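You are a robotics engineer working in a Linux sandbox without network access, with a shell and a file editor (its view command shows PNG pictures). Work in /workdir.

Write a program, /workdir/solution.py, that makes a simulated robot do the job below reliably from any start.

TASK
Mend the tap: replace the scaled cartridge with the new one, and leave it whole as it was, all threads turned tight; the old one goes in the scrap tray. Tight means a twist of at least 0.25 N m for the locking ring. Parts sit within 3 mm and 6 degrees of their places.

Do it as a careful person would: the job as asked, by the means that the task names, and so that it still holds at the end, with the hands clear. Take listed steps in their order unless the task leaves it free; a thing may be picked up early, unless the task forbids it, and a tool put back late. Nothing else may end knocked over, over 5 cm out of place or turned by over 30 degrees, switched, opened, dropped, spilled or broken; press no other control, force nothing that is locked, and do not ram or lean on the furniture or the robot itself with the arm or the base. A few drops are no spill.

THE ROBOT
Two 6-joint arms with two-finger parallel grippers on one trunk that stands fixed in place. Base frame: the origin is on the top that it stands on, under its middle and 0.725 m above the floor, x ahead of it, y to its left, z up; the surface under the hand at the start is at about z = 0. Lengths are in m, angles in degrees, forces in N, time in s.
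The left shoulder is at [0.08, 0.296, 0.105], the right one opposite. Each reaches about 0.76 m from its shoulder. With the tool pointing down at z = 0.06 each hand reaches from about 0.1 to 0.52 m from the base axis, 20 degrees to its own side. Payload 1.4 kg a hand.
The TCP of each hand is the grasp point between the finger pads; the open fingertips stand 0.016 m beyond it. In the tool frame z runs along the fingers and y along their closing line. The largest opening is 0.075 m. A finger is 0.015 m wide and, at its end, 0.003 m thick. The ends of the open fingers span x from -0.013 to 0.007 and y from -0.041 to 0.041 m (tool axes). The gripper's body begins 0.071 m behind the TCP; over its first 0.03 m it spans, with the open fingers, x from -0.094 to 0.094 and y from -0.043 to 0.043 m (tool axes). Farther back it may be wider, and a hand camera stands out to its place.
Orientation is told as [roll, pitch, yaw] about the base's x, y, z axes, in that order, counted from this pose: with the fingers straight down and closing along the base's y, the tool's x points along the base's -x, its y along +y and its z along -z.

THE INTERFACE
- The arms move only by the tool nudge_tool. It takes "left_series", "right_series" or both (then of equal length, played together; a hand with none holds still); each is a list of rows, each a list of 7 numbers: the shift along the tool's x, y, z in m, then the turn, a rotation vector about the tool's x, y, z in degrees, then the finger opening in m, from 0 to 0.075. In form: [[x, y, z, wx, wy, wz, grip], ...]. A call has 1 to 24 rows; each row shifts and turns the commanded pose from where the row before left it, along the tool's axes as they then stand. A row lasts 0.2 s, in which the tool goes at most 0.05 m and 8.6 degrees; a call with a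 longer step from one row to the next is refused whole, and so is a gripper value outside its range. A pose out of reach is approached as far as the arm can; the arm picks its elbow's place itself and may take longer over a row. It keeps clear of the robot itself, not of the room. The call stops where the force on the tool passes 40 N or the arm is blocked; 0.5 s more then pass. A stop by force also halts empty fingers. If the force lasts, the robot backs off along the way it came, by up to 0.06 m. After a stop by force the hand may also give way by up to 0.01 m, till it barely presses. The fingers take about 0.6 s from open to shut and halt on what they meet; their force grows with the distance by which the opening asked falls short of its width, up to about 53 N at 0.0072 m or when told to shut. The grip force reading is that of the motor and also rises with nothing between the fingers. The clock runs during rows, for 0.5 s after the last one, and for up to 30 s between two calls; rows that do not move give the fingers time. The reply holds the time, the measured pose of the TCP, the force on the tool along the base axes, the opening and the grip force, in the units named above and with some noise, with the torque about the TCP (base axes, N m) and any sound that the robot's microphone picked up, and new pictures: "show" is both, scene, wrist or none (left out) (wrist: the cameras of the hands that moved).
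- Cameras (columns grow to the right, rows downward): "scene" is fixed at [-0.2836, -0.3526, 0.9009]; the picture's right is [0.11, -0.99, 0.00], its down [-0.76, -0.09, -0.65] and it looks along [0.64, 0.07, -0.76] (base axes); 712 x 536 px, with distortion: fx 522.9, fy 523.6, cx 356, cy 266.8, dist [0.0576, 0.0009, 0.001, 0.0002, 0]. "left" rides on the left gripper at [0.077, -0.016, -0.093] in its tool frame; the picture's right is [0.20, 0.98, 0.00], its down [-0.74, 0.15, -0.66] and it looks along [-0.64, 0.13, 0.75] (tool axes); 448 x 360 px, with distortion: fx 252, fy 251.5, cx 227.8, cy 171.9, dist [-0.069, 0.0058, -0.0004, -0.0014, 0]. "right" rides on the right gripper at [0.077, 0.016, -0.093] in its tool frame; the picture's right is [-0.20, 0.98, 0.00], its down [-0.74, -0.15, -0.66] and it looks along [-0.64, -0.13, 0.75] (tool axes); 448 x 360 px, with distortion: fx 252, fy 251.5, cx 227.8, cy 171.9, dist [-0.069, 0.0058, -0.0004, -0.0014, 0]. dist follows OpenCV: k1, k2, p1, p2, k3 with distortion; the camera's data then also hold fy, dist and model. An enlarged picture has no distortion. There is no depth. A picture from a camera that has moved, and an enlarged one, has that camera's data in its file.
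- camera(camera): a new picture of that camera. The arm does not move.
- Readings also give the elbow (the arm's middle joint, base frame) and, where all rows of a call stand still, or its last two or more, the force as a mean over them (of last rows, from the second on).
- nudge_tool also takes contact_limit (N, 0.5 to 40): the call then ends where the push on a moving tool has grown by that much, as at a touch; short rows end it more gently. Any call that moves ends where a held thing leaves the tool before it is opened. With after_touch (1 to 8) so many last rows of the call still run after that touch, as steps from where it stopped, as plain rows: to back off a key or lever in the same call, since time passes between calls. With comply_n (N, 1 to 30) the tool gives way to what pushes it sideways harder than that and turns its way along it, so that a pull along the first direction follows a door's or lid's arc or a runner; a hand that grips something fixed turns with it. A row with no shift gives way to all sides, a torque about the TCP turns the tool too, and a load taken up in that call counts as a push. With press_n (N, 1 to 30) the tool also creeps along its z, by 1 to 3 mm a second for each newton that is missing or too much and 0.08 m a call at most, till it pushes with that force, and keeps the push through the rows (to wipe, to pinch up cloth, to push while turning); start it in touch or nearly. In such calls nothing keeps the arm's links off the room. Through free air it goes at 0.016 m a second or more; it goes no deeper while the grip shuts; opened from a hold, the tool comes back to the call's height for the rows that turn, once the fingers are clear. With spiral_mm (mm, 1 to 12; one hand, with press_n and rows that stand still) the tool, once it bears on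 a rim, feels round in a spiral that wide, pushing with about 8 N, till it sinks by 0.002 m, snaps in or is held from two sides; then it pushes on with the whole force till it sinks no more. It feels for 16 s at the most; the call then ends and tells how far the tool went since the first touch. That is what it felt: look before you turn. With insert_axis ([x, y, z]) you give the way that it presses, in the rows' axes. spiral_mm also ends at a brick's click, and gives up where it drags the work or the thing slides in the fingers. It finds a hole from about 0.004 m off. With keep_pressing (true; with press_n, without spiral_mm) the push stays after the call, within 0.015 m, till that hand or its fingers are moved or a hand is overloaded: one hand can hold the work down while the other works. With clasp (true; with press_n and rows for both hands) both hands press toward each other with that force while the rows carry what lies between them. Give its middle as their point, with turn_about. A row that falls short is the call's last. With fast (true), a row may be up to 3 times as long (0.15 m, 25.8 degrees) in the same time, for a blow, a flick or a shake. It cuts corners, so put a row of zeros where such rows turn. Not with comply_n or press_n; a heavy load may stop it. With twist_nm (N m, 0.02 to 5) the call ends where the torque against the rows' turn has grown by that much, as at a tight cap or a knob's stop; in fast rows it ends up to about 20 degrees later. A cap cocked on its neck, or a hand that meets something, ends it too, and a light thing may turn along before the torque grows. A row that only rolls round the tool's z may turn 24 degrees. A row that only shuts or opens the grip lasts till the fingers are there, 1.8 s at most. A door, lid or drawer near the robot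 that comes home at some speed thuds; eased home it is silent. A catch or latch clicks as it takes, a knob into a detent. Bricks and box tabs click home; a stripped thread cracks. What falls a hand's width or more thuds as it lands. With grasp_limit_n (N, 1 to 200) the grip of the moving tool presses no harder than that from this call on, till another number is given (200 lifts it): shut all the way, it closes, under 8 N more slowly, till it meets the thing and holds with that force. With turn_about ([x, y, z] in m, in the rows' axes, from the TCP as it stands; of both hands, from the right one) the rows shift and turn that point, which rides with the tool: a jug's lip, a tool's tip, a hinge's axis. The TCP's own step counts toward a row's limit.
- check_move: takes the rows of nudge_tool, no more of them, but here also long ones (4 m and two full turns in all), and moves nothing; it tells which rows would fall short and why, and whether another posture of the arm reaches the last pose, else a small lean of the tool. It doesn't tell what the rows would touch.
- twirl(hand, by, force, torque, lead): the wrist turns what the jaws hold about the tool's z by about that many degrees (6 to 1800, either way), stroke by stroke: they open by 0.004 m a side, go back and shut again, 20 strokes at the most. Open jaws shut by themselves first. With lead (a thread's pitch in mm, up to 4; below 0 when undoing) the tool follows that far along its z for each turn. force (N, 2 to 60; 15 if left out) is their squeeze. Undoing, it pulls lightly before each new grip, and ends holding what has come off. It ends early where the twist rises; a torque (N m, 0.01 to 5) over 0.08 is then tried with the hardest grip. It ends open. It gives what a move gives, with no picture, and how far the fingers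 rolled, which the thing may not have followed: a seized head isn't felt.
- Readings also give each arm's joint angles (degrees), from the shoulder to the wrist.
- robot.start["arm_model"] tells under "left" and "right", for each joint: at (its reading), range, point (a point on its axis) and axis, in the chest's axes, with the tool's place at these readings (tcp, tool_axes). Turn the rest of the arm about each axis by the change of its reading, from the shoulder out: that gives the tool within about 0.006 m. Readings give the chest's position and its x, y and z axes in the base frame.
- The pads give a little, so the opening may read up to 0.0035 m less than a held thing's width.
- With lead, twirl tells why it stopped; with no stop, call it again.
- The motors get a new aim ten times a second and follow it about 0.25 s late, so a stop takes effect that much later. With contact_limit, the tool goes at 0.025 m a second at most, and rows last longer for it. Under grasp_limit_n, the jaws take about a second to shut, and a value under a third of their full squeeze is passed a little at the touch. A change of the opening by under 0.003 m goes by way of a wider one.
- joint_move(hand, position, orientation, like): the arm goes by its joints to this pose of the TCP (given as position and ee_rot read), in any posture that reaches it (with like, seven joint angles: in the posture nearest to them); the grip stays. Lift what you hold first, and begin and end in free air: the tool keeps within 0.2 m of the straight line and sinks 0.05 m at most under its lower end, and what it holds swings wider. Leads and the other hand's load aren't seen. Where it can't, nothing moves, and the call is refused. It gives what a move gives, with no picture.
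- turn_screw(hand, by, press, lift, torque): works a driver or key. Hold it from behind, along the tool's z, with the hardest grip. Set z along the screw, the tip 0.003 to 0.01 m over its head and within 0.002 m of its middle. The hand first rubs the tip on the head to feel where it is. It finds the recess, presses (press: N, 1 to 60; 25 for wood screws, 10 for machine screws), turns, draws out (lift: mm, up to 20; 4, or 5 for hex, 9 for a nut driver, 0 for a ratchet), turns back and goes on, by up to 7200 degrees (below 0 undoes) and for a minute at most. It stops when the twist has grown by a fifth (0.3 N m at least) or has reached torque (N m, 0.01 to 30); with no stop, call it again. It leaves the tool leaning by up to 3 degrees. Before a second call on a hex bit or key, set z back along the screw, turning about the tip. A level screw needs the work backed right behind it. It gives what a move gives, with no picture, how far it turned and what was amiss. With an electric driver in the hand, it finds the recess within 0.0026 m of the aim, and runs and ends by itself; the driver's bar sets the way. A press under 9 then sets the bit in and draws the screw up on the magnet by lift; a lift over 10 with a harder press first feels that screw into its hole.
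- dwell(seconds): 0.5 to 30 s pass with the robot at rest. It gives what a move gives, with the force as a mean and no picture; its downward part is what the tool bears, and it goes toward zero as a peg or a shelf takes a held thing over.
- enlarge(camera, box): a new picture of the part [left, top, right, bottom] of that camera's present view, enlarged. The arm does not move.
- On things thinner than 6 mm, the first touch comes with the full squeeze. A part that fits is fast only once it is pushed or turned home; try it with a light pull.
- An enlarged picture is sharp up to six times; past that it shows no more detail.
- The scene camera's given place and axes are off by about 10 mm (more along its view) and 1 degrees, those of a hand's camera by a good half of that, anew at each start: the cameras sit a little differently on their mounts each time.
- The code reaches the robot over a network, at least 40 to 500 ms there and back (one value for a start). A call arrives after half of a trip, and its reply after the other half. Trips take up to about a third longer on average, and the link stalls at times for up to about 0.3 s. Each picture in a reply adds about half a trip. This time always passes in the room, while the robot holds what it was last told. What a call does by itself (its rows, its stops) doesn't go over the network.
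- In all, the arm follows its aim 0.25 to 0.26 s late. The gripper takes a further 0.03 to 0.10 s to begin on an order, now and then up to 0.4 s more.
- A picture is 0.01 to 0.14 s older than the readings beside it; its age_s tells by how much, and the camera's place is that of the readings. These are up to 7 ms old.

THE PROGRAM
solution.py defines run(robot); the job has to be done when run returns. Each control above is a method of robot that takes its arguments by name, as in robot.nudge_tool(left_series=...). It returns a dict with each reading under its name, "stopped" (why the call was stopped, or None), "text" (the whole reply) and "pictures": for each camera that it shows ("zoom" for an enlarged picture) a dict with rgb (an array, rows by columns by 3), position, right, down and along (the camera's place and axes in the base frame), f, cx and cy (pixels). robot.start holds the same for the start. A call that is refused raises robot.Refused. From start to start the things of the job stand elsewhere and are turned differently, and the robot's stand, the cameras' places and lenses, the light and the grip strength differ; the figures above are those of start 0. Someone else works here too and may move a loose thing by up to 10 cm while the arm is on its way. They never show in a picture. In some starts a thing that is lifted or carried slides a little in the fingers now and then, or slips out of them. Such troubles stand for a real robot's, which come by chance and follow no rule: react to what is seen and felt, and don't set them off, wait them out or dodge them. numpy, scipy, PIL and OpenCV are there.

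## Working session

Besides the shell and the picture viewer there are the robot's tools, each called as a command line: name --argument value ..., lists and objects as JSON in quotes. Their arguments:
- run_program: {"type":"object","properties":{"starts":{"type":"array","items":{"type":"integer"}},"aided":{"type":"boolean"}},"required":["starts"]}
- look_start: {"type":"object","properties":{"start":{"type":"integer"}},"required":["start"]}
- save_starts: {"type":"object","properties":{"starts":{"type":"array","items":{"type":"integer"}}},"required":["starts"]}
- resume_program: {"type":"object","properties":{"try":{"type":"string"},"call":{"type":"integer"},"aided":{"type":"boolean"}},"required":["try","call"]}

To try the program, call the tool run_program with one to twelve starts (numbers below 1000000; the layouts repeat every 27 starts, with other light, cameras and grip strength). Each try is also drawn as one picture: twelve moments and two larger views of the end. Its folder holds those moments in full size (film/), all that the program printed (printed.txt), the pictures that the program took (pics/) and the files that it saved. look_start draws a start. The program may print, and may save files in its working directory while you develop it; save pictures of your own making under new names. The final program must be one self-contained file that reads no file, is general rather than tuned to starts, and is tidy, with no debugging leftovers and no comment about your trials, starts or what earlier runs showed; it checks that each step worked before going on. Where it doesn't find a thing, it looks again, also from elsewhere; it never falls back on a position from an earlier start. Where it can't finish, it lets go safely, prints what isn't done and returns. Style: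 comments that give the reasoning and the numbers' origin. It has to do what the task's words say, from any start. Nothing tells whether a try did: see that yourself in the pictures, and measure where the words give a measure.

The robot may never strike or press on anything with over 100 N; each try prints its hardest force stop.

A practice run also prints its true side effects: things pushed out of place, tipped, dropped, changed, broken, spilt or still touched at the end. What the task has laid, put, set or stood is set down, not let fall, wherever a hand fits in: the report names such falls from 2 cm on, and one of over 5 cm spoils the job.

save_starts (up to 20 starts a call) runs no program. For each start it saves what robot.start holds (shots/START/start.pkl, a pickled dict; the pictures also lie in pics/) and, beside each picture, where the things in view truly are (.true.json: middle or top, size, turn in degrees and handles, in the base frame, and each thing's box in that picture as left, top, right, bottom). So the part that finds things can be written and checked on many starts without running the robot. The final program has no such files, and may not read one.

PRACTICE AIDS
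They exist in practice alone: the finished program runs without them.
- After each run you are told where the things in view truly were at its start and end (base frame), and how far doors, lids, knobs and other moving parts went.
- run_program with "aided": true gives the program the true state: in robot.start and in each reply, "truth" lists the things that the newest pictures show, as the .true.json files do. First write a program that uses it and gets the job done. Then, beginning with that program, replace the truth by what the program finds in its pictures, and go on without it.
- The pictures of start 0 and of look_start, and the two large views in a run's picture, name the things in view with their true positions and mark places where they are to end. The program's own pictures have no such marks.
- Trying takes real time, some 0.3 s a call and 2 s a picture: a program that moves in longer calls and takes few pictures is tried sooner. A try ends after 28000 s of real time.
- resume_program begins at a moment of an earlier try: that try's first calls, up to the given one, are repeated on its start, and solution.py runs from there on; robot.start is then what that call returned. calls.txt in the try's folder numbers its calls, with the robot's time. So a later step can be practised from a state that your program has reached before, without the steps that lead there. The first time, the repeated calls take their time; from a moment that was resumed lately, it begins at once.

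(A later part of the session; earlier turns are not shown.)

```bash
cd /workdir; cat dev/s4_job.py | head -520
```

```text
# ---------------------------------------------------------------------------- the job

MOST_LEAN = 40  # leaning farther, the gripper's body would come within 10 mm of the table


def clearance(points, things):
    """How far points keep from upright cylinders (x, y, radius, top), beside or over them."""
    points = points[..., None, :]
    return np.maximum(apart(points, things) - things[:, 2], points[..., 2] - things[:, 3]).min(-1)


class Job:
    def __init__(self, robot):
        self.mishaps = (Trouble, robot.Refused)
        self.scene = Camera(robot, "scene")
        self.arms = [Arm(robot, "right"), Arm(robot, "left")]  # the working arm comes first
        self.tap = None  # the tap's pose, as the working arm last saw it
        self.stack = {part: shift(z=part.seat) for part in (OLD, RING, DOME, HANDLE)}  # poses on the tap, from below
        self.loose = {}  # the poses of the parts on the table
        self.failed = []  # the tool's poses in which a part could not be taken or put on
        self.doubted = {part: [] for part in (OLD, NEW, RING, DOME, HANDLE)}  # where a close look was in vain
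        self.tray = None
        self.bare = np.zeros(TABLE.shape[:2], bool)  # where the table has been seen to be bare
        self.undone = [(self.strip, part) for part in (HANDLE, DOME, RING)] + [(self.scrap, OLD)]
        self.undone += [(self.refit, part) for part in (NEW, RING, DOME, HANDLE)]

    @property
    def arm(self):
        return self.arms[0]

    def pose_of(self, part):
        return self.tap @ self.stack[part] if part in self.stack else self.loose[part]

    def place_of(self, part):
        """The point of the table under a part's middle."""
        return apply(self.pose_of(part), part.middle) * [1, 1, 0]

    def at_tap(self, pose):
        return apart(place(pose), place(self.tap)) < 0.035

    def nearest_arm(self, point):
        return min(self.arms, key=lambda arm: apart(arm.base, point))

    # ---- finding things

    def look(self, camera):
        """A wide picture, which also adds to the map of the bare table."""
        view = camera.look()
        if camera is not self.scene:
            camera.mask_held(view)
        self.bare |= camera.levelled().from_above(view.colour("wood"), TABLE) > 0.5
        return view

    def look_round(self, arms):
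        """Yields cameras with new pictures: the fixed one, then each hand's from several bearings.

        At last the hand is rolled, for its camera to see back between the arm's base and the mast.
        """
        self.look(self.scene)
        yield self.scene
        for arm in arms:
            self.make_way(arm, arm.base)
            bearings = (0, 35, -40, 70) if arm is self.arm else (0, -40, 35)
            for bearing, roll in [*product(bearings, [0]), (25, 100), (-25, -100)]:
                self.lookout(arm, bearing * arm.inward, roll * arm.inward)
                for camera in (arm, self.scene):  # the arm that moved may have been in the scene camera's way
                    self.look(camera)
                    yield camera

    def lookout(self, arm, bearing, roll=0):
        """Draw the hand in; from there its camera sees far across the table."""
        pose = arm.from_polar(bearing, 0.18, HIGH, 14, 0, roll)
        if length(place(pose) - place(arm.pose)) > 0.025 or length(angles(inverse(pose) @ arm.pose)) > 30:
            arm.travel(pose)
        if not arm.held:
            arm.calibrate()

    def make_way(self, arm, point):
        """Draw the other hand in if it is near this point or swung across; else it is safest where it is."""
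        other = self.arms[arm is self.arm]
        if apart(place(other.pose), point) < 0.25 or other.polar(other.pose)[0] * other.inward > 20:
            self.lookout(other, 0)

    def hover(self, arm, point, roll=0):
        """Look at a place from the height of travel; 6 cm short of it, it shows ahead of the fingertips."""
        self.make_way(arm, point)
        bearing, radius = arm.polar(shift(*point))[:2]
        for roll in (roll, -60 * arm.inward, 60 * arm.inward):
            pose = arm.above(arm.from_polar(bearing, np.clip(radius - 0.06, 0.12, 0.5), HIGH, 10, 0, roll))
            if arm.free(arm.route(arm.pose, pose)):
                arm.travel(pose)
                break
        else:
            self.lookout(arm, np.clip(bearing, -75, 75))
        if not arm.held:
            arm.calibrate()
        self.look(arm)

    def see_tap(self, camera):
        for spot in blue_spots(camera.wide)[:3]:
            guess = guess_tap(camera.wide, spot)
            view = camera.zoom(np.vstack([around(guess, 0.085, 0), around(guess, 0.06, 0.115)]))
            pose = measure_tap(view, guess, self.stack)
            if pose is not None:
                return pose
        return None

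    def find_tap(self):
        """Find the tap, and measure it from close by until two looks agree on which way it faces."""
        for camera in self.look_round(list(self.arms)):
            seen = [self.see_tap(camera)]
            if seen[0] is None:
                continue
            self.arms.sort(key=lambda arm: apart(arm.base, place(seen[0])))
            for roll in (0, 50, -50):
                self.hover(self.arm, place(seen[0]), roll)
                self.tap = self.see_tap(self.arm)
                if self.tap is not None and self.arm.calibrated:
                    if any(length(angles(inverse(pose) @ self.tap)) < 30 for pose in seen):
                        return self.arm.note_level(self.tap)
                    seen.append(self.tap)
        raise Trouble("the tap was not found")

    def see_tray(self, camera):
        """Note the tray's place if most of it shows, and return whether it does. A corner gets a closer look."""
        middle, share = measure_tray(camera.levelled())
        for _ in range(2):
            if 0.1 < share < 0.7:
                arm = self.nearest_arm(middle)
                self.hover(arm, middle)
                middle, share = measure_tray(arm.levelled())
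        if share > 0.6:
            self.tray = middle
        return share > 0.6

    def find_tray(self):
        if not any(self.see_tray(camera) for camera in self.look_round(self.arms)):
            raise Trouble("the scrap tray was not found")

    def mistaken(self, view, part, pose, share):
        """Whether a middling fit lies on the tap or on another part, or a poor one where two close looks failed."""
        pixel = view.pixels(apply(pose, part.points.mean(0))).tolist()
        hulls = [view.hull(around(shift(x, y), radius, top)) for x, y, radius, top in self.obstacles(part)[1:]]
        return (apart(place(pose), place(self.tap)) < 0.04
                or share < 0.6 and any(cv2.pointPolygonTest(hull, pixel, False) > 0 for hull in hulls)
                or share < SURE and sum(apart(spot, place(pose)) < 0.05 for spot in self.doubted[part]) > 1)

    def see_loose(self, camera, part, least=SURE):
        """Look for a part in a camera's last wide picture, first where it was last. Returns its fit's share, or 0."""
        spots, best = blue_spots(camera.wide) if part is NEW else odd_spots(camera.wide), 0.0
        if part in self.loose:
            last = self.place_of(part)
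            spots = sorted(spots + [last], key=lambda spot: apart(spot, last))
        spots = [spot for spot in spots
                 if apart(spot, place(self.tap)) > 0.045 and camera.wide.shows(camera.wide.pixels(spot + UP * 0.02))]
        for spot in spots[:7]:
            view = camera.zoom(around(shift(*spot), 0.1 if part is HANDLE else 0.07, 0.04))
            pose, share = measure_loose(view, part, spot, camera.level(spot))
            if share > max(best, least) and not self.mistaken(view, part, pose, share):
                self.loose[part], best = pose, share
            if best > SURE:
                break
        return best

    def search(self, part, least=SURE):
        """Search the whole table for a part."""
        if not any(self.see_loose(camera, part, least) for camera in self.look_round(self.arms)):
            raise Trouble(f"the {part.name} was not found")

    def locate(self, arm, part):
        """Find a loose part and its neighbours from close by. It may have been moved, or have rolled away."""
        searched = False
        # Chrome shows better from one side than from another, and only a rolled hand sees close to the arm's base.
        for roll in (0, *(0, 70, -70) * 3):
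            aim = self.place_of(part)
            self.hover(arm, aim, roll)
            share = self.see_loose(arm, part, LIKELY)
            if share > SURE and apart(aim, self.place_of(part)) < 0.06:
                break
            self.doubted[part].append(aim)
            searched = searched and roll >= 0
            if not share and not searched:
                self.search(part, LIKELY)
                searched = True
        else:
            raise Trouble(f"the {arm.name} hand cannot see the {part.name}")
        for other in self.loose:
            if other is not part and apart(self.place_of(other), aim) < 0.1:
                self.see_loose(arm, other)
        if part in (RING, DOME) and edge_on(arm.wide, self.loose[part]):  # which end is open shows only from aside
            asides = aim + np.outer([0.13, -0.13], self.loose[part][:3, 2] * [1, 1, 0])
            self.hover(arm, min(asides, key=lambda aside: apart(aside, arm.base + [0.25, 0, 0])))
            self.see_loose(arm, part)

    def track_tap(self, doubtful=None):
        """Measure the tap anew, since the readings' error changes with the arm's posture."""
        arm = self.arm
        stack = self.stack if doubtful is None else {**self.stack, doubtful: shift(z=doubtful.seat)}
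        blocks = [around(self.tap, 0.08, 0), around(self.tap, 0.035, 0.12)]
        if HANDLE in stack:
            blocks.append(apply(self.tap @ stack[HANDLE], HANDLE.points))
        view = arm.mask_held(arm.zoom(np.vstack(blocks)))
        pose, share, count = seek(view, tap_outline(stack, doubtful), [self.tap], (0.014, 0.014, 0.01),
                                  [0.004] * 3 + [1] * 3, self.tap)
        if share < 0.45 or count < 25:
            raise Trouble("the tap is not to be seen where it was")
        self.tap = pose
        arm.note_level(pose)
        return view

    def track_loose(self, arm, part):
        pose = self.loose[part]
        view = arm.zoom(apply(pose, part.middle + (part.points - part.middle) * 1.6))
        guesses = [pose @ turn(z=yaw) for yaw in ((0, -5, 5) if part is HANDLE else (0,))]
        pose, share, _ = seek(view, part.outline, guesses, [0.012] * 3, [0.003] * 3 + [1.2, 1.2, 3])
        if share < 0.4:
            raise Trouble(f"the {part.name} is not where it was")
        self.loose[part] = pose
        if arm is not self.arm and tilt(pose) < 15:  # the working arm has the tap as a better gauge
            arm.note_level(pose)

    def track_held(self, arm):
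        """Measure how the part sits in the fingers; whether it shows. It may have slid or swung about the pads."""
        part, play = arm.held, [0.002, 0.0005, 0.002, 0.7, 3, 3]
        view = arm.zoom(apply(arm.pose @ arm.hold, part.middle + (part.points - part.middle) * 1.6))
        found = fit(view, part.outline, arm.pose @ arm.hold, play, 0.002, arm.pose)
        step, yaws = (4, range(-6, 7, 3)) if part is HANDLE else (10, [0])  # a degree moves the lever's end 1.4 mm
        guesses = [arm.pose @ turn(y=angle) @ arm.hold @ turn(z=yaw) for angle in range(-20, 21, step) for yaw in yaws]
        moved = seek(view, part.outline, guesses, (0.008, 0, 0.026), play, arm.pose)
        pose, share, _ = moved if merit(moved) > 1.15 * merit(found) else found
        if share > 0.4:
            arm.hold = inverse(arm.pose) @ pose
        return share > 0.4

    def see_on_tap(self, part):
        """The pose on the tap of its top part, or None if it is not there."""
        view = self.track_tap(doubtful=part)
        yaws = range(-12, 13, 4) if part is HANDLE else (0,)
        guesses = [self.tap @ shift(z=part.seat + 0.012) @ turn(z=yaw) for yaw in yaws]
        pose, share, count = seek(view, part.seated_outline, guesses, (0, 0, 0.016),
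                                  [0.0006, 0.0006, 0.003, 0.7, 0.7, 4], self.tap)
        least = 0.45  # without the part, the tap's own edges match a third of its outline,
        if share < least:  # and over half if it may be askew, as it can be after a fall
            guesses = [self.tap @ shift(z=part.entry) @ turn(*axis * angle) @ turned for axis in compass(6)
                       for angle in (8, 22) for turned in part.turns([0])[::2]]
            pose, share, count = seek(view, part.seated_outline, guesses, (0.009, 0.009, 0.018),
                                      [0.003] * 3 + [6] * 3, self.tap, 0.003)
            least = 0.6
        return inverse(self.tap) @ pose if share > least and count > 20 and has_colour(view, part, pose) else None

    # ---- planning

    def obstacles(self, but):
        """Upright cylinders (x, y, radius, top) round the tap and all parts but one."""
        # The plate with its lugs, the body, the thread and the spout.
        posts = [(0, 68, 7), (0, 29, 52), (0, 22, 60)] + [(y, 17, 55) for y in (-40, -55, -70, -85)]
        blocks = [around(upright(self.tap) @ shift(y=y), radius, top) for y, radius, top in np.array(posts) * MM]
        for part in {*self.stack, *self.loose} - {but}:
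            pose = self.righted(self.arm, part, self.pose_of(part))
            blocks += [apply(pose, block) for block in part.blocks]
        return np.array([[*block.mean(0)[:2], apart(block, block.mean(0)).max(), block[:, 2].max()] for block in blocks])

    def righted(self, arm, part, pose):
        """A part's pose against the true table: the arm's readings lean everything by up to 6 degrees."""
        if self.at_tap(pose):
            return upright(self.tap) @ inverse(self.tap) @ pose
        spot = apply(pose, part.middle) * [1, 1, 0]
        return part.resting(inverse(arm.level(spot)) @ frame(pose[:3, :3]), spot)

    def open_hand(self, arm, part, pose, hold):
        """Points on the open hand when it is round a part at this pose, against the true table."""
        return apply(self.righted(arm, part, pose) @ inverse(hold), hand_points(part.width(hold) + 0.014))

    def choose(self, arm, part, pose, holds, suits=lambda hold: True):
        """Of these holds, the best that suits and with which the arm can come down on a part at this pose."""
        things, true, ranked = self.obstacles(part), self.righted(arm, part, pose), []
        view = arm.levelled()
        cluttered = 1 - view.colour("wood")
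        for hold in holds:
            tool, hand = true @ inverse(hold), self.open_hand(arm, part, pose, hold)
            gap, roll = clearance(hand, things).min(), abs(arm.polar(tool)[5])
            if roll < 112 and gap > 0.002 and hand[:, 2].min() > 0.003:
                cost = abs(swing(hold)) / 8 + (180 - tilt(tool)) / 40 + roll / 100 - min(gap, 0.012) / 0.008
                if self.at_tap(pose):  # the plate is the landmark, and the spout hides some of its 168 points
                    eye = apply(inverse(upright(self.tap)) @ tool, place(arm.mount)) / MM
                    cost -= sum(edge.seen.sum() for edge in plate_outline(eye)) / 168
                else:  # what is not bare table may be tall, as the leaflet is
                    cost += 6 * view.from_above(cluttered, apply(tool, BODY)[None] * [1, 1, 0]).mean()
                changes = [inverse(failed) @ tool for failed in self.failed]
                cost += 2 * sum(length(place(change)) < 0.03 and length(angles(change)) < 25 for change in changes)
                ranked.append((cost, hold))
        ranked.sort(key=lambda entry: entry[0])
        for margin in (0.007, 0.002):  # what the closer look may still change
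            usable = (hold for _, hold in ranked if arm.reaches(pose @ inverse(hold)) and suits(hold))
            for hold in islice(usable, 20):
                tool = pose @ inverse(hold)
                if arm.free(arm.route(arm.pose, tool) + [shift(*step * margin) @ tool for step in compass(4) - UP / 2]):
                    return hold
        return None

    def holds(self, arm, part):
        """Ways to hold a part as it stands or lies, with the fingers closing level."""
        pose = self.righted(arm, part, self.pose_of(part))
        along = part.grip if tilt(pose) < 45 else min(part.grip, 0.024) if tilt(pose) < 135 else part.height - 0.021
        lowest = 0.021  # of the TCP, for the fingertips to clear the table at any lean
        yaws, leans = range(0, 360, 15), [turn(y=lean) for lean in range(-180, 180, 10)]
        if part is HANDLE and tilt(pose) < 45:  # beside the lever
            yaws = (60, 75, 90, 105, 120, 255, 270, 285)
        elif part is HANDLE and tilt(pose) > 135:  # along the lever and over it, to tip the handle about it
            yaws, lowest = (0, 180), 0.027
        elif part is HANDLE:  # by the hub's foot and top
            along, lowest, leans = part.height / 2, 0.03, [turn(x=90), turn(x=-90)]
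        point = apply(pose, UP * along)
        point[2] = max(point[2], lowest)
        for yaw, lean in product(yaws, leans):
            axes = (pose @ turn(z=yaw) @ lean)[:3, :3] @ HANGING
            if axes[2, 2] < -np.cos(np.radians(MOST_LEAN + 5)) and abs(axes[2, 1]) < 0.2:
                yield inverse(frame(axes, point)) @ pose

    def stances(self, arm, part, hold, spot, slack):
        """Poses of the tool in which a part, held so, rests at a spot within slack degrees.

        It stands upright if the hand can lean far enough. Else it is turned a quarter of the
        way there, and laid across the arm's line, so that the next grip can lean either way.
        """
        rest = next(rest for rest in (0, 90, -90, 180, -180) if abs(rest - swing(hold)) < MOST_LEAN + 15)
        least = np.clip(rest - swing(hold), -MOST_LEAN, MOST_LEAN)
        leans = [turn(y=-lean) for lean in np.arange(least, min(least + slack, MOST_LEAN + 4) + 0.1, 4)]
        rolls = (90, -90, 0) if rest else (0, -45, 45, -90, 90)
        if endwise(hold):  # the hub is left 35 degrees short of upright; it settles onto its foot from up to 54
            leans, rolls = [turn(x=np.copysign(55, hold[1, 2]))], (90, -90, 45, -45, 0)
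        things, grips = self.obstacles(part), [hold]
        if rest and part in (NEW, RING, DOME):  # the grip that will turn it further needs room too
            grips.append(turn(y=swing(hold) - rest + np.copysign(MOST_LEAN, rest)) @ hold)
        for lean, roll in product(leans, rolls):
            tool = arm.level(spot) @ turn(z=heading(spot - arm.base) + roll) @ lean @ frame(HANGING)
            pose = part.resting(frame((tool @ hold)[:3, :3]), spot)
            tool = pose @ inverse(hold)
            roomy = all(clearance(self.open_hand(arm, part, pose, grip), things).min() > 0.002 for grip in grips)
            if roomy and arm.reaches(tool) and arm.reaches(shift(z=0.012) @ tool):
                yield tool

    def free_spot(self, arms, part, spoilt):
        """The best bare place within easy reach of these arms: roomy, far from the table's edge, near the tap."""
        room = ndimage.distance_transform_edt(self.bare) * TABLE_CELL
        gap = clearance(TABLE, self.obstacles(part))
        gap = np.minimum(gap, apart(TABLE, (0, 0)) - 0.09)  # the mast, and the hand's own breadth
        gap = np.minimum(gap, apart(TABLE, self.tray) - 0.085)
        worth = np.minimum(gap, 0.1) + 0.7 * np.minimum(room, 0.09) - 0.15 * apart(TABLE, place(self.tap))
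        worth -= 0.4 * np.maximum(0.3 - apart(TABLE, (0, 0)), 0)  # nearer to the mast, the hand cannot lean freely
        for arm in arms:
            radius = apart(TABLE, arm.base)
            worth -= 0.4 * np.abs(radius - 0.27) + (radius > 0.41) + (TABLE[..., 0] < arm.base[0] + 0.07)
        for spot in spoilt:
            worth -= apart(TABLE, spot) < 0.04
        for cell in peaks(np.where((gap > 0.055) & (room > 0.01), worth, -1), 5, -0.5, 1):
            return TABLE[cell]
        raise Trouble(f"found no room for the {part.name}")

    # ---- handling

    def upward(self, part):
        """The way along which a part is reached for and lifted."""
        return self.tap[:3, 2] if part in self.stack else UP

    def pick_up(self, arm, part, hold):
        """Come down round a part, measuring it anew on the way, grip it and lift it clear."""
        def measure():
            return self.track_tap() if part in self.stack else self.track_loose(arm, part)

        def over(height):
            pose = shift(*self.upward(part) * height) @ self.pose_of(part)
            return arm.leaned(pose @ inverse(hold), apply(pose, part.middle))

        arm.open(part.width(hold) + 0.015)
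        # First the fingertips, 16 mm beyond the TCP, stop 8 mm over the part.
        clear = apply(self.pose_of(part), part.points)[:, 2].max() - over(0)[2, 3] + 0.024
        arm.travel(over(clear))
        measure()
        self.failed.append(over(0))
        for height, tolerance in ((clear, 0.005), (0.014, 0.003), (0, 0.001), (0, 0.001)):
            goal = over(height)
            if arm.settle(goal, tolerance, 2):
                if arm.pose[2, 3] - goal[2, 3] > tolerance + 0.003:  # friction holds it up by less
                    raise Trouble(f"something keeps the hand from the {part.name}")
                measure()
        arm.close(part, self.pose_of(part), 50 if part is RING else 30)
        self.failed.pop()
        if part in self.stack:
            if part is RING and self.stack[RING][2, 3] < RING.seat + 0.008:
                self.unscrew()
            del self.stack[part]
            self.lift_off(self.clear_height())
        else:
            del self.loose[part]
            arm.rise(UP * 0.025, place(arm.pose))
        self.track_held(arm)

    def foot_height(self):
        """The height on the tap of the foot of the part in the working hand."""
        return (inverse(self.tap) @ self.arm.pose @ self.arm.hold)[2, 3]

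    def clear_height(self):
        """The height from which a part's foot can move off the tap sideways."""
        return (NEW.seat + NEW.height if self.stack else NEW.entry) + 0.008

    def lift_off(self, height):
        self.arm.rise(self.tap[:3, 2] * max(height - self.foot_height(), 0), place(self.arm.pose @ self.arm.hold))

    def let_go(self, arm):
        """Open the fingers and draw them away until their tips, 16 mm beyond the TCP, are 10 mm clear of the part."""
        part, hold = arm.held, arm.hold
        away = -arm.pose[:3, 2] if endwise(hold) else self.upward(part)  # endwise, one finger is under the part
        distance = ((apply(arm.pose @ hold, part.points) - place(arm.pose)) @ away).max() + 0.026
        arm.open(part.width(hold) + 0.014)
        arm.rise(away * distance, place(arm.pose @ hold), 0.015)

    def set_down(self, arm, spot, ground):
        """Set the held part down at a spot, if the arm gets there and the ground there has this colour."""
        def over(height):
            self.track_held(arm)
            pose = part.resting(frame((tool @ arm.hold)[:3, :3]), spot + UP * height)
            return arm.leaned(pose @ inverse(arm.hold), place(pose))

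        part = arm.held
        self.make_way(arm, spot)
        tool = next((tool for tool in islice(self.stances(arm, part, arm.hold, spot, 12), 6)
                     if arm.free(arm.route(arm.pose, tool))), None)
        if tool is None:
            return False
        arm.travel(arm.above(tool))
        self.look(arm)
        if not arm.levelled().ground_is(ground, spot, 0.045 if ground == "wood" else 0.025):
            return False
        arm.travel(over(0.03))
        arm.settle(over(0.012), 0.002, 2)  # the table's height, by the arm's readings, is uncertain by 10 mm
        if not arm.press(-UP, 0.05, 5):
            raise Trouble(f"found nothing to set the {part.name} on")
        self.loose[part] = arm.pose @ arm.hold
        self.let_go(arm)
        return True

    def park(self, arm, users, spoilt=()):
        """Set the held part down on a free spot where these arms can take it."""
        spots = [*spoilt, self.free_spot(users, arm.held, spoilt)]
        while not self.set_down(arm, spots[-1], "wood"):
            spots.append(self.free_spot(users, arm.held, spots))

    def fetch(self, arm, part, suits=lambda hold: True):
        """Get a part into this hand in a hold that suits. If it lies badly for that, first put it better."""
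        left = []  # the places from which it was moved
        for _ in range(7):
            if part in self.stack:
                movers = [self.arm]
            else:  # beyond 0.5 a hand must lean so far that it has to take the part twice anyway
                movers = sorted(self.arms, key=lambda one: max(apart(one.base, self.place_of(part)), 0.5) + (one is not arm) * MM)
            for mover in movers:
                if part in self.stack:
                    self.make_way(mover, place(self.tap))
                else:
                    self.locate(mover, part)
                pose, holds = self.pose_of(part), list(self.holds(mover, part))
                hold = self.choose(arm, part, pose, holds, suits) if mover is arm else None
                if hold is not None:
                    return self.pick_up(arm, part, hold)
                hold = self.choose(mover, part, pose, holds)
                if hold is not None:
                    left.append(self.place_of(part))
                    self.pick_up(mover, part, hold)
                    # Two moves right any part; if it takes more, the places are to blame.
                    self.park(mover, {mover, arm}, left if len(left) > 2 else ())
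                    break
            else:
                break
        raise Trouble(f"the hands cannot get at the {part.name}")

    def snap_home(self, part):
        """Push the held part down in steps until it snaps or sticks; whether it snapped. A light push stays on it.

        A snap fit holds only 4 N, and a stop by force can leave the arm pulling that hard. So the push
        is judged by how far the order leads the hand: 0.8 N a millimetre, after 3 mm for friction.
        """
        arm, down, step, lead = self.arm, -self.tap[:3, 2], 0.006, 0.0
        arm.snapped = False
        while not arm.snapped:
            rise, before = self.foot_height() - part.seat, place(arm.pose)
            if lead > (0.011 if rise > 0.007 else 0.024) or rise < -0.006:  # below the seat, the fingers slide on it
                break
            arm.move([shift(*down * step) @ arm.pose], step / 2)
            lead += step - (place(arm.pose) - before) @ down
        arm.move([shift(*down * (0.005 - lead)) @ arm.pose])
        return arm.snapped

    def put_on(self, part):
        """Bring the held part over its seat by sight, push it home and let go."""
        arm = self.arm
        self.make_way(arm, place(self.tap))
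        yaws = [0] if part is HANDLE else range(0, 360, 15)
        hold = self.choose(arm, part, self.tap @ shift(z=part.seat), [arm.hold @ turn(z=-yaw) for yaw in yaws])
        if hold is None:
            raise Trouble(f"the hand cannot bring the {part.name} to its seat")
        facing = turn(z=angles(inverse(hold) @ arm.hold)[2])

        def over(height):
            foot = self.tap @ shift(z=height) @ facing
            return arm.leaned(foot @ inverse(arm.hold), place(foot))

        def align(height, tolerance, aside=0.0):
            if not self.track_held(arm):
                raise Trouble(f"the {part.name} is not to be seen in the fingers")
            self.track_tap()
            arm.settle(over(height) @ shift(x=aside), tolerance, 4, 0.01)

        self.failed.append(over(part.seat))
        arm.travel(over(self.clear_height() + 0.012))
        align(self.clear_height(), 0.0015)
        if part.entry + 0.015 < self.clear_height():
            arm.settle(over(part.entry + 0.008), 0.001, 2, 0.01)
```

```bash
cd /workdir; sed -n 520,722p dev/s4_job.py
```

```text
            arm.settle(over(part.entry + 0.008), 0.001, 2, 0.01)
        # A part that has swung about the pads is misjudged by up to 4 mm along the tool's x, so feel for the seat there.
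        for aside in (0, 0, 0.002, -0.002, 0.004, -0.004):
            align(part.entry + 0.003, 0.0005, aside)
            if part in (DOME, HANDLE):
                seated = self.snap_home(part)
            else:
                arm.press(-self.tap[:3, 2], part.entry - part.seat + 0.015, 5)
                seated = self.foot_height() < part.seat + (0.0095 if part is RING else 0.003)  # the thread is 6 mm long
            if seated:
                break
            self.lift_off(part.entry + 0.006)
        else:
            raise Trouble(f"the {part.name} does not go onto its seat")
        self.failed.pop()
        self.stack[part] = shift(z=self.foot_height() if part is RING else part.seat)
        if part is RING:
            self.screw_down()
        self.let_go(arm)

    # ---- the locking ring

    def roll(self, angle, pace, **options):
        """Turn the tool about its own axis, anticlockwise as seen from above."""
        count = max(1, int(np.ceil(abs(angle) / pace)))
        return self.arm.play([self.arm.row(wz=-angle / count)] * count, **options)

    def stroke_ends(self):
        """The rolls between which the hand can turn: the wrist allows 100 degrees either way, the mast maybe less."""
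        def roomy(roll):
            poses = [arm.pose @ turn(z=now - step) for step in np.linspace(now, roll, 6)]
            return arm.free(poses + [shift(*step * 0.005) @ poses[-1] for step in compass(4)])

        arm = self.arm
        now = arm.polar(arm.pose)[5]
        return [next(filter(roomy, np.linspace(end, now, 12)), now) for end in (-100, 100)]

    def regrip_ring(self, roll):
        """Let go of the ring, turn the hand to this roll and grip it again. Returns the ring's rise over its seat."""
        arm = self.arm
        arm.open(0.068)
        self.roll(roll - arm.polar(arm.pose)[5], 23)
        seen = self.see_on_tap(RING)
        if seen is None:
            raise Trouble("the locking ring is not to be seen on the tap")
        self.stack[RING] = shift(z=seen[2, 3])
        pose = self.pose_of(RING)
        facing = heading(-(inverse(pose) @ arm.pose)[:3, 0])
        arm.settle(pose @ shift(z=RING.grip) @ turn(z=facing) @ frame(HANGING), 0.0015, 2)
        arm.close(RING, pose, 50)
        return seen[2, 3] - RING.seat

    def unscrew(self):
        """Turn the ring in strokes until it follows a light pull. A turn lifts it 1.5 mm, and it is free at 6."""
        first, last = self.stroke_ends()
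        for stroke in range(30):
            rise = self.regrip_ring(first)
            self.roll(last - first, 12)
            if (rise > 0.005 or stroke * (last - first) > 1300) and not self.arm.press(self.tap[:3, 2], 0.01, 7):
                return
        raise Trouble("the locking ring does not come off")

    def screw_down(self):
        """Turn the ring in strokes until the twist rises, and does so again at once with a fresh grip.

        Friction in the wrist shows as up to 0.15 N m, so a rise of 0.45 leaves over 0.25 on the ring.
        """
        arm, stopped = self.arm, False
        last, first = self.stroke_ends()
        for _ in range(30):
            rise, proof = self.regrip_ring(first), stopped
            arm.play([arm.row(z=0.003)])  # a light push, for the thread to catch
            angle = 30 if proof else 200 if rise > 0.0015 else 120  # slower near the end: a stop takes 0.25 s
            stopped = self.roll(-min(angle, first - last), angle / 23.9, twist_nm=0.45)
            if stopped and proof:
                return
        raise Trouble("the locking ring does not get tight")

    # ---- the steps

    def strip(self, part):
        """Take a part off and stand it on the table; if it has fallen over, it is righted, or it would roll."""
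        self.fetch(self.arm, part, lambda hold: abs(swing(hold)) < MOST_LEAN + 15)
        self.park(self.arm, [self.arm])

    def in_tray(self, part):
        """Whether a loose part shows with the tray's red all round it."""
        arm = self.nearest_arm(self.place_of(part))
        self.locate(arm, part)
        points = apply(self.loose[part], part.points)
        arm.wide.hide(points)
        return arm.wide.ground_is("red", self.place_of(part) + UP * points[:, 2].min(), 0.03)

    def scrap(self, part):
        """Set the scaled cartridge down in the tray, and see that it is there."""
        def aim():  # the tray's floor leaves over 30 mm of play; at the edge of the reach use a third of it
            inward = arm.base - self.tray
            return self.tray + unit(inward) * np.clip(length(inward) - 0.5, 0, 0.01) + UP * 0.004

        if part in self.loose and apart(self.place_of(part), self.tray) < 0.1 and self.in_tray(part):
            return
        arm = self.nearest_arm(self.tray)
        self.fetch(arm, part, lambda hold: any(True for _ in self.stances(arm, part, hold, aim(), 4)))
        self.hover(arm, self.tray)
        if not self.see_tray(arm):
            self.find_tray()
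        if not self.set_down(arm, aim(), "red") or not self.in_tray(part):
            raise Trouble(f"the {part.name} is not in the tray")

    def refit(self, part):
        """Put a part on the tap, and see that it sits well within the 3 mm and 6 degrees allowed."""
        def suits(hold):
            if abs(swing(hold)) > 12 or part is not HANDLE:
                return abs(swing(hold)) <= 12
            # The handle goes on one way round only, and gripping may turn it by 3 degrees.
            seat = self.tap @ shift(z=part.seat)
            return (self.arm.reaches(shift(z=0.02) @ seat @ inverse(hold))
                    and all(self.choose(self.arm, part, seat @ turn(z=yaw), [hold]) is not None for yaw in (-3, 3)))

        self.fetch(self.arm, part, suits)
        self.put_on(part)
        seen = self.see_on_tap(part)
        if part in (DOME, HANDLE):  # the snap tells more than a picture of chrome does, but for the lever's bearing
            seated = self.arm.snapped and (seen is None or abs(angles(seen)[2]) < 4)
        else:
            seated = seen is not None and seen[2, 3] - part.seat < 0.0025 and tilt(seen) < 4
        if not seated:
            raise Trouble(f"the {part.name} does not sit in its place")
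        self.stack[part] = shift(z=part.seat)

    def recover(self, part):
        """Free the hands after a trouble, and find out whether the part is on the tap."""
        fallen = False
        for arm in self.arms:
            near_tap = arm is self.arm and apart(place(arm.pose), place(self.tap)) < 0.05
            if arm.held and part not in self.stack:
                # A cartridge that slides is caught by its neck or stem; other parts have no thinner place.
                if arm.still_holds(0.006 if part in (OLD, NEW) else arm.grasped - 0.008):
                    self.track_held(arm)
                    if near_tap:
                        self.lift_off(self.clear_height() + 0.01)
                    return self.park(arm, [arm])
                self.loose[part], fallen = shift(*place(arm.pose)[:2]), True
            if not arm.idle and (arm.opening == 0 or arm.pose[2, 3] < HIGH - 0.025):
                arm.open(max(arm.opening, 2 * part.radius + 0.014))
                arm.rise(UP * np.clip(0.14 - arm.pose[2, 3], 0, 0.06), place(arm.pose), 0.015)
        if fallen or apart(self.place_of(part), place(self.tap)) < 0.1:
            self.hover(self.arm, place(self.tap))
            self.loose[part] = self.pose_of(part)
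            self.stack.pop(part, None)
            seen = self.see_on_tap(part)
            if seen is not None:
                self.stack[part] = seen
                del self.loose[part]

    def insist(self, step, part):
        """Do a step; after a trouble, take stock and do it again. Returns whether it is done."""
        troubles = Counter()
        while sum(troubles.values()) < 12 and max(troubles.values(), default=0) < 5:
            try:
                if troubles:
                    self.recover(part)
                step(part)
                return True
            except self.mishaps as trouble:
                print(f"Trouble: {trouble}.")
                troubles[str(trouble)] += 1
        self.recover(part)
        return False

    def work(self):
        self.find_tap()
        self.search(NEW)
        self.find_tray()
        for step, part in list(self.undone):
            if self.insist(step, part):
                self.undone.remove((step, part))
            elif part is not OLD or OLD in self.stack:  # a stray old cartridge need not leave the tap in pieces
                return

    def withdraw(self):
        """Lower whatever is still held onto what lies below it, and take the hands out of the way."""
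        for arm in self.arms:
            with suppress(*self.mishaps):
                if arm.held:
                    arm.press(-UP, 0.2, 5)
                    self.let_go(arm)
            with suppress(*self.mishaps):
                if not arm.idle:
                    self.lookout(arm, 0)


def run(robot):
    job = Job(robot)
    try:
        job.work()
    except job.mishaps as trouble:
        print(f"Trouble: {trouble}.")
    job.withdraw()
    for step, part in job.undone:
        print(f"Not done: {step.__name__} the {part.name}.")
    if not job.undone:
        print("The tap is mended.")
```

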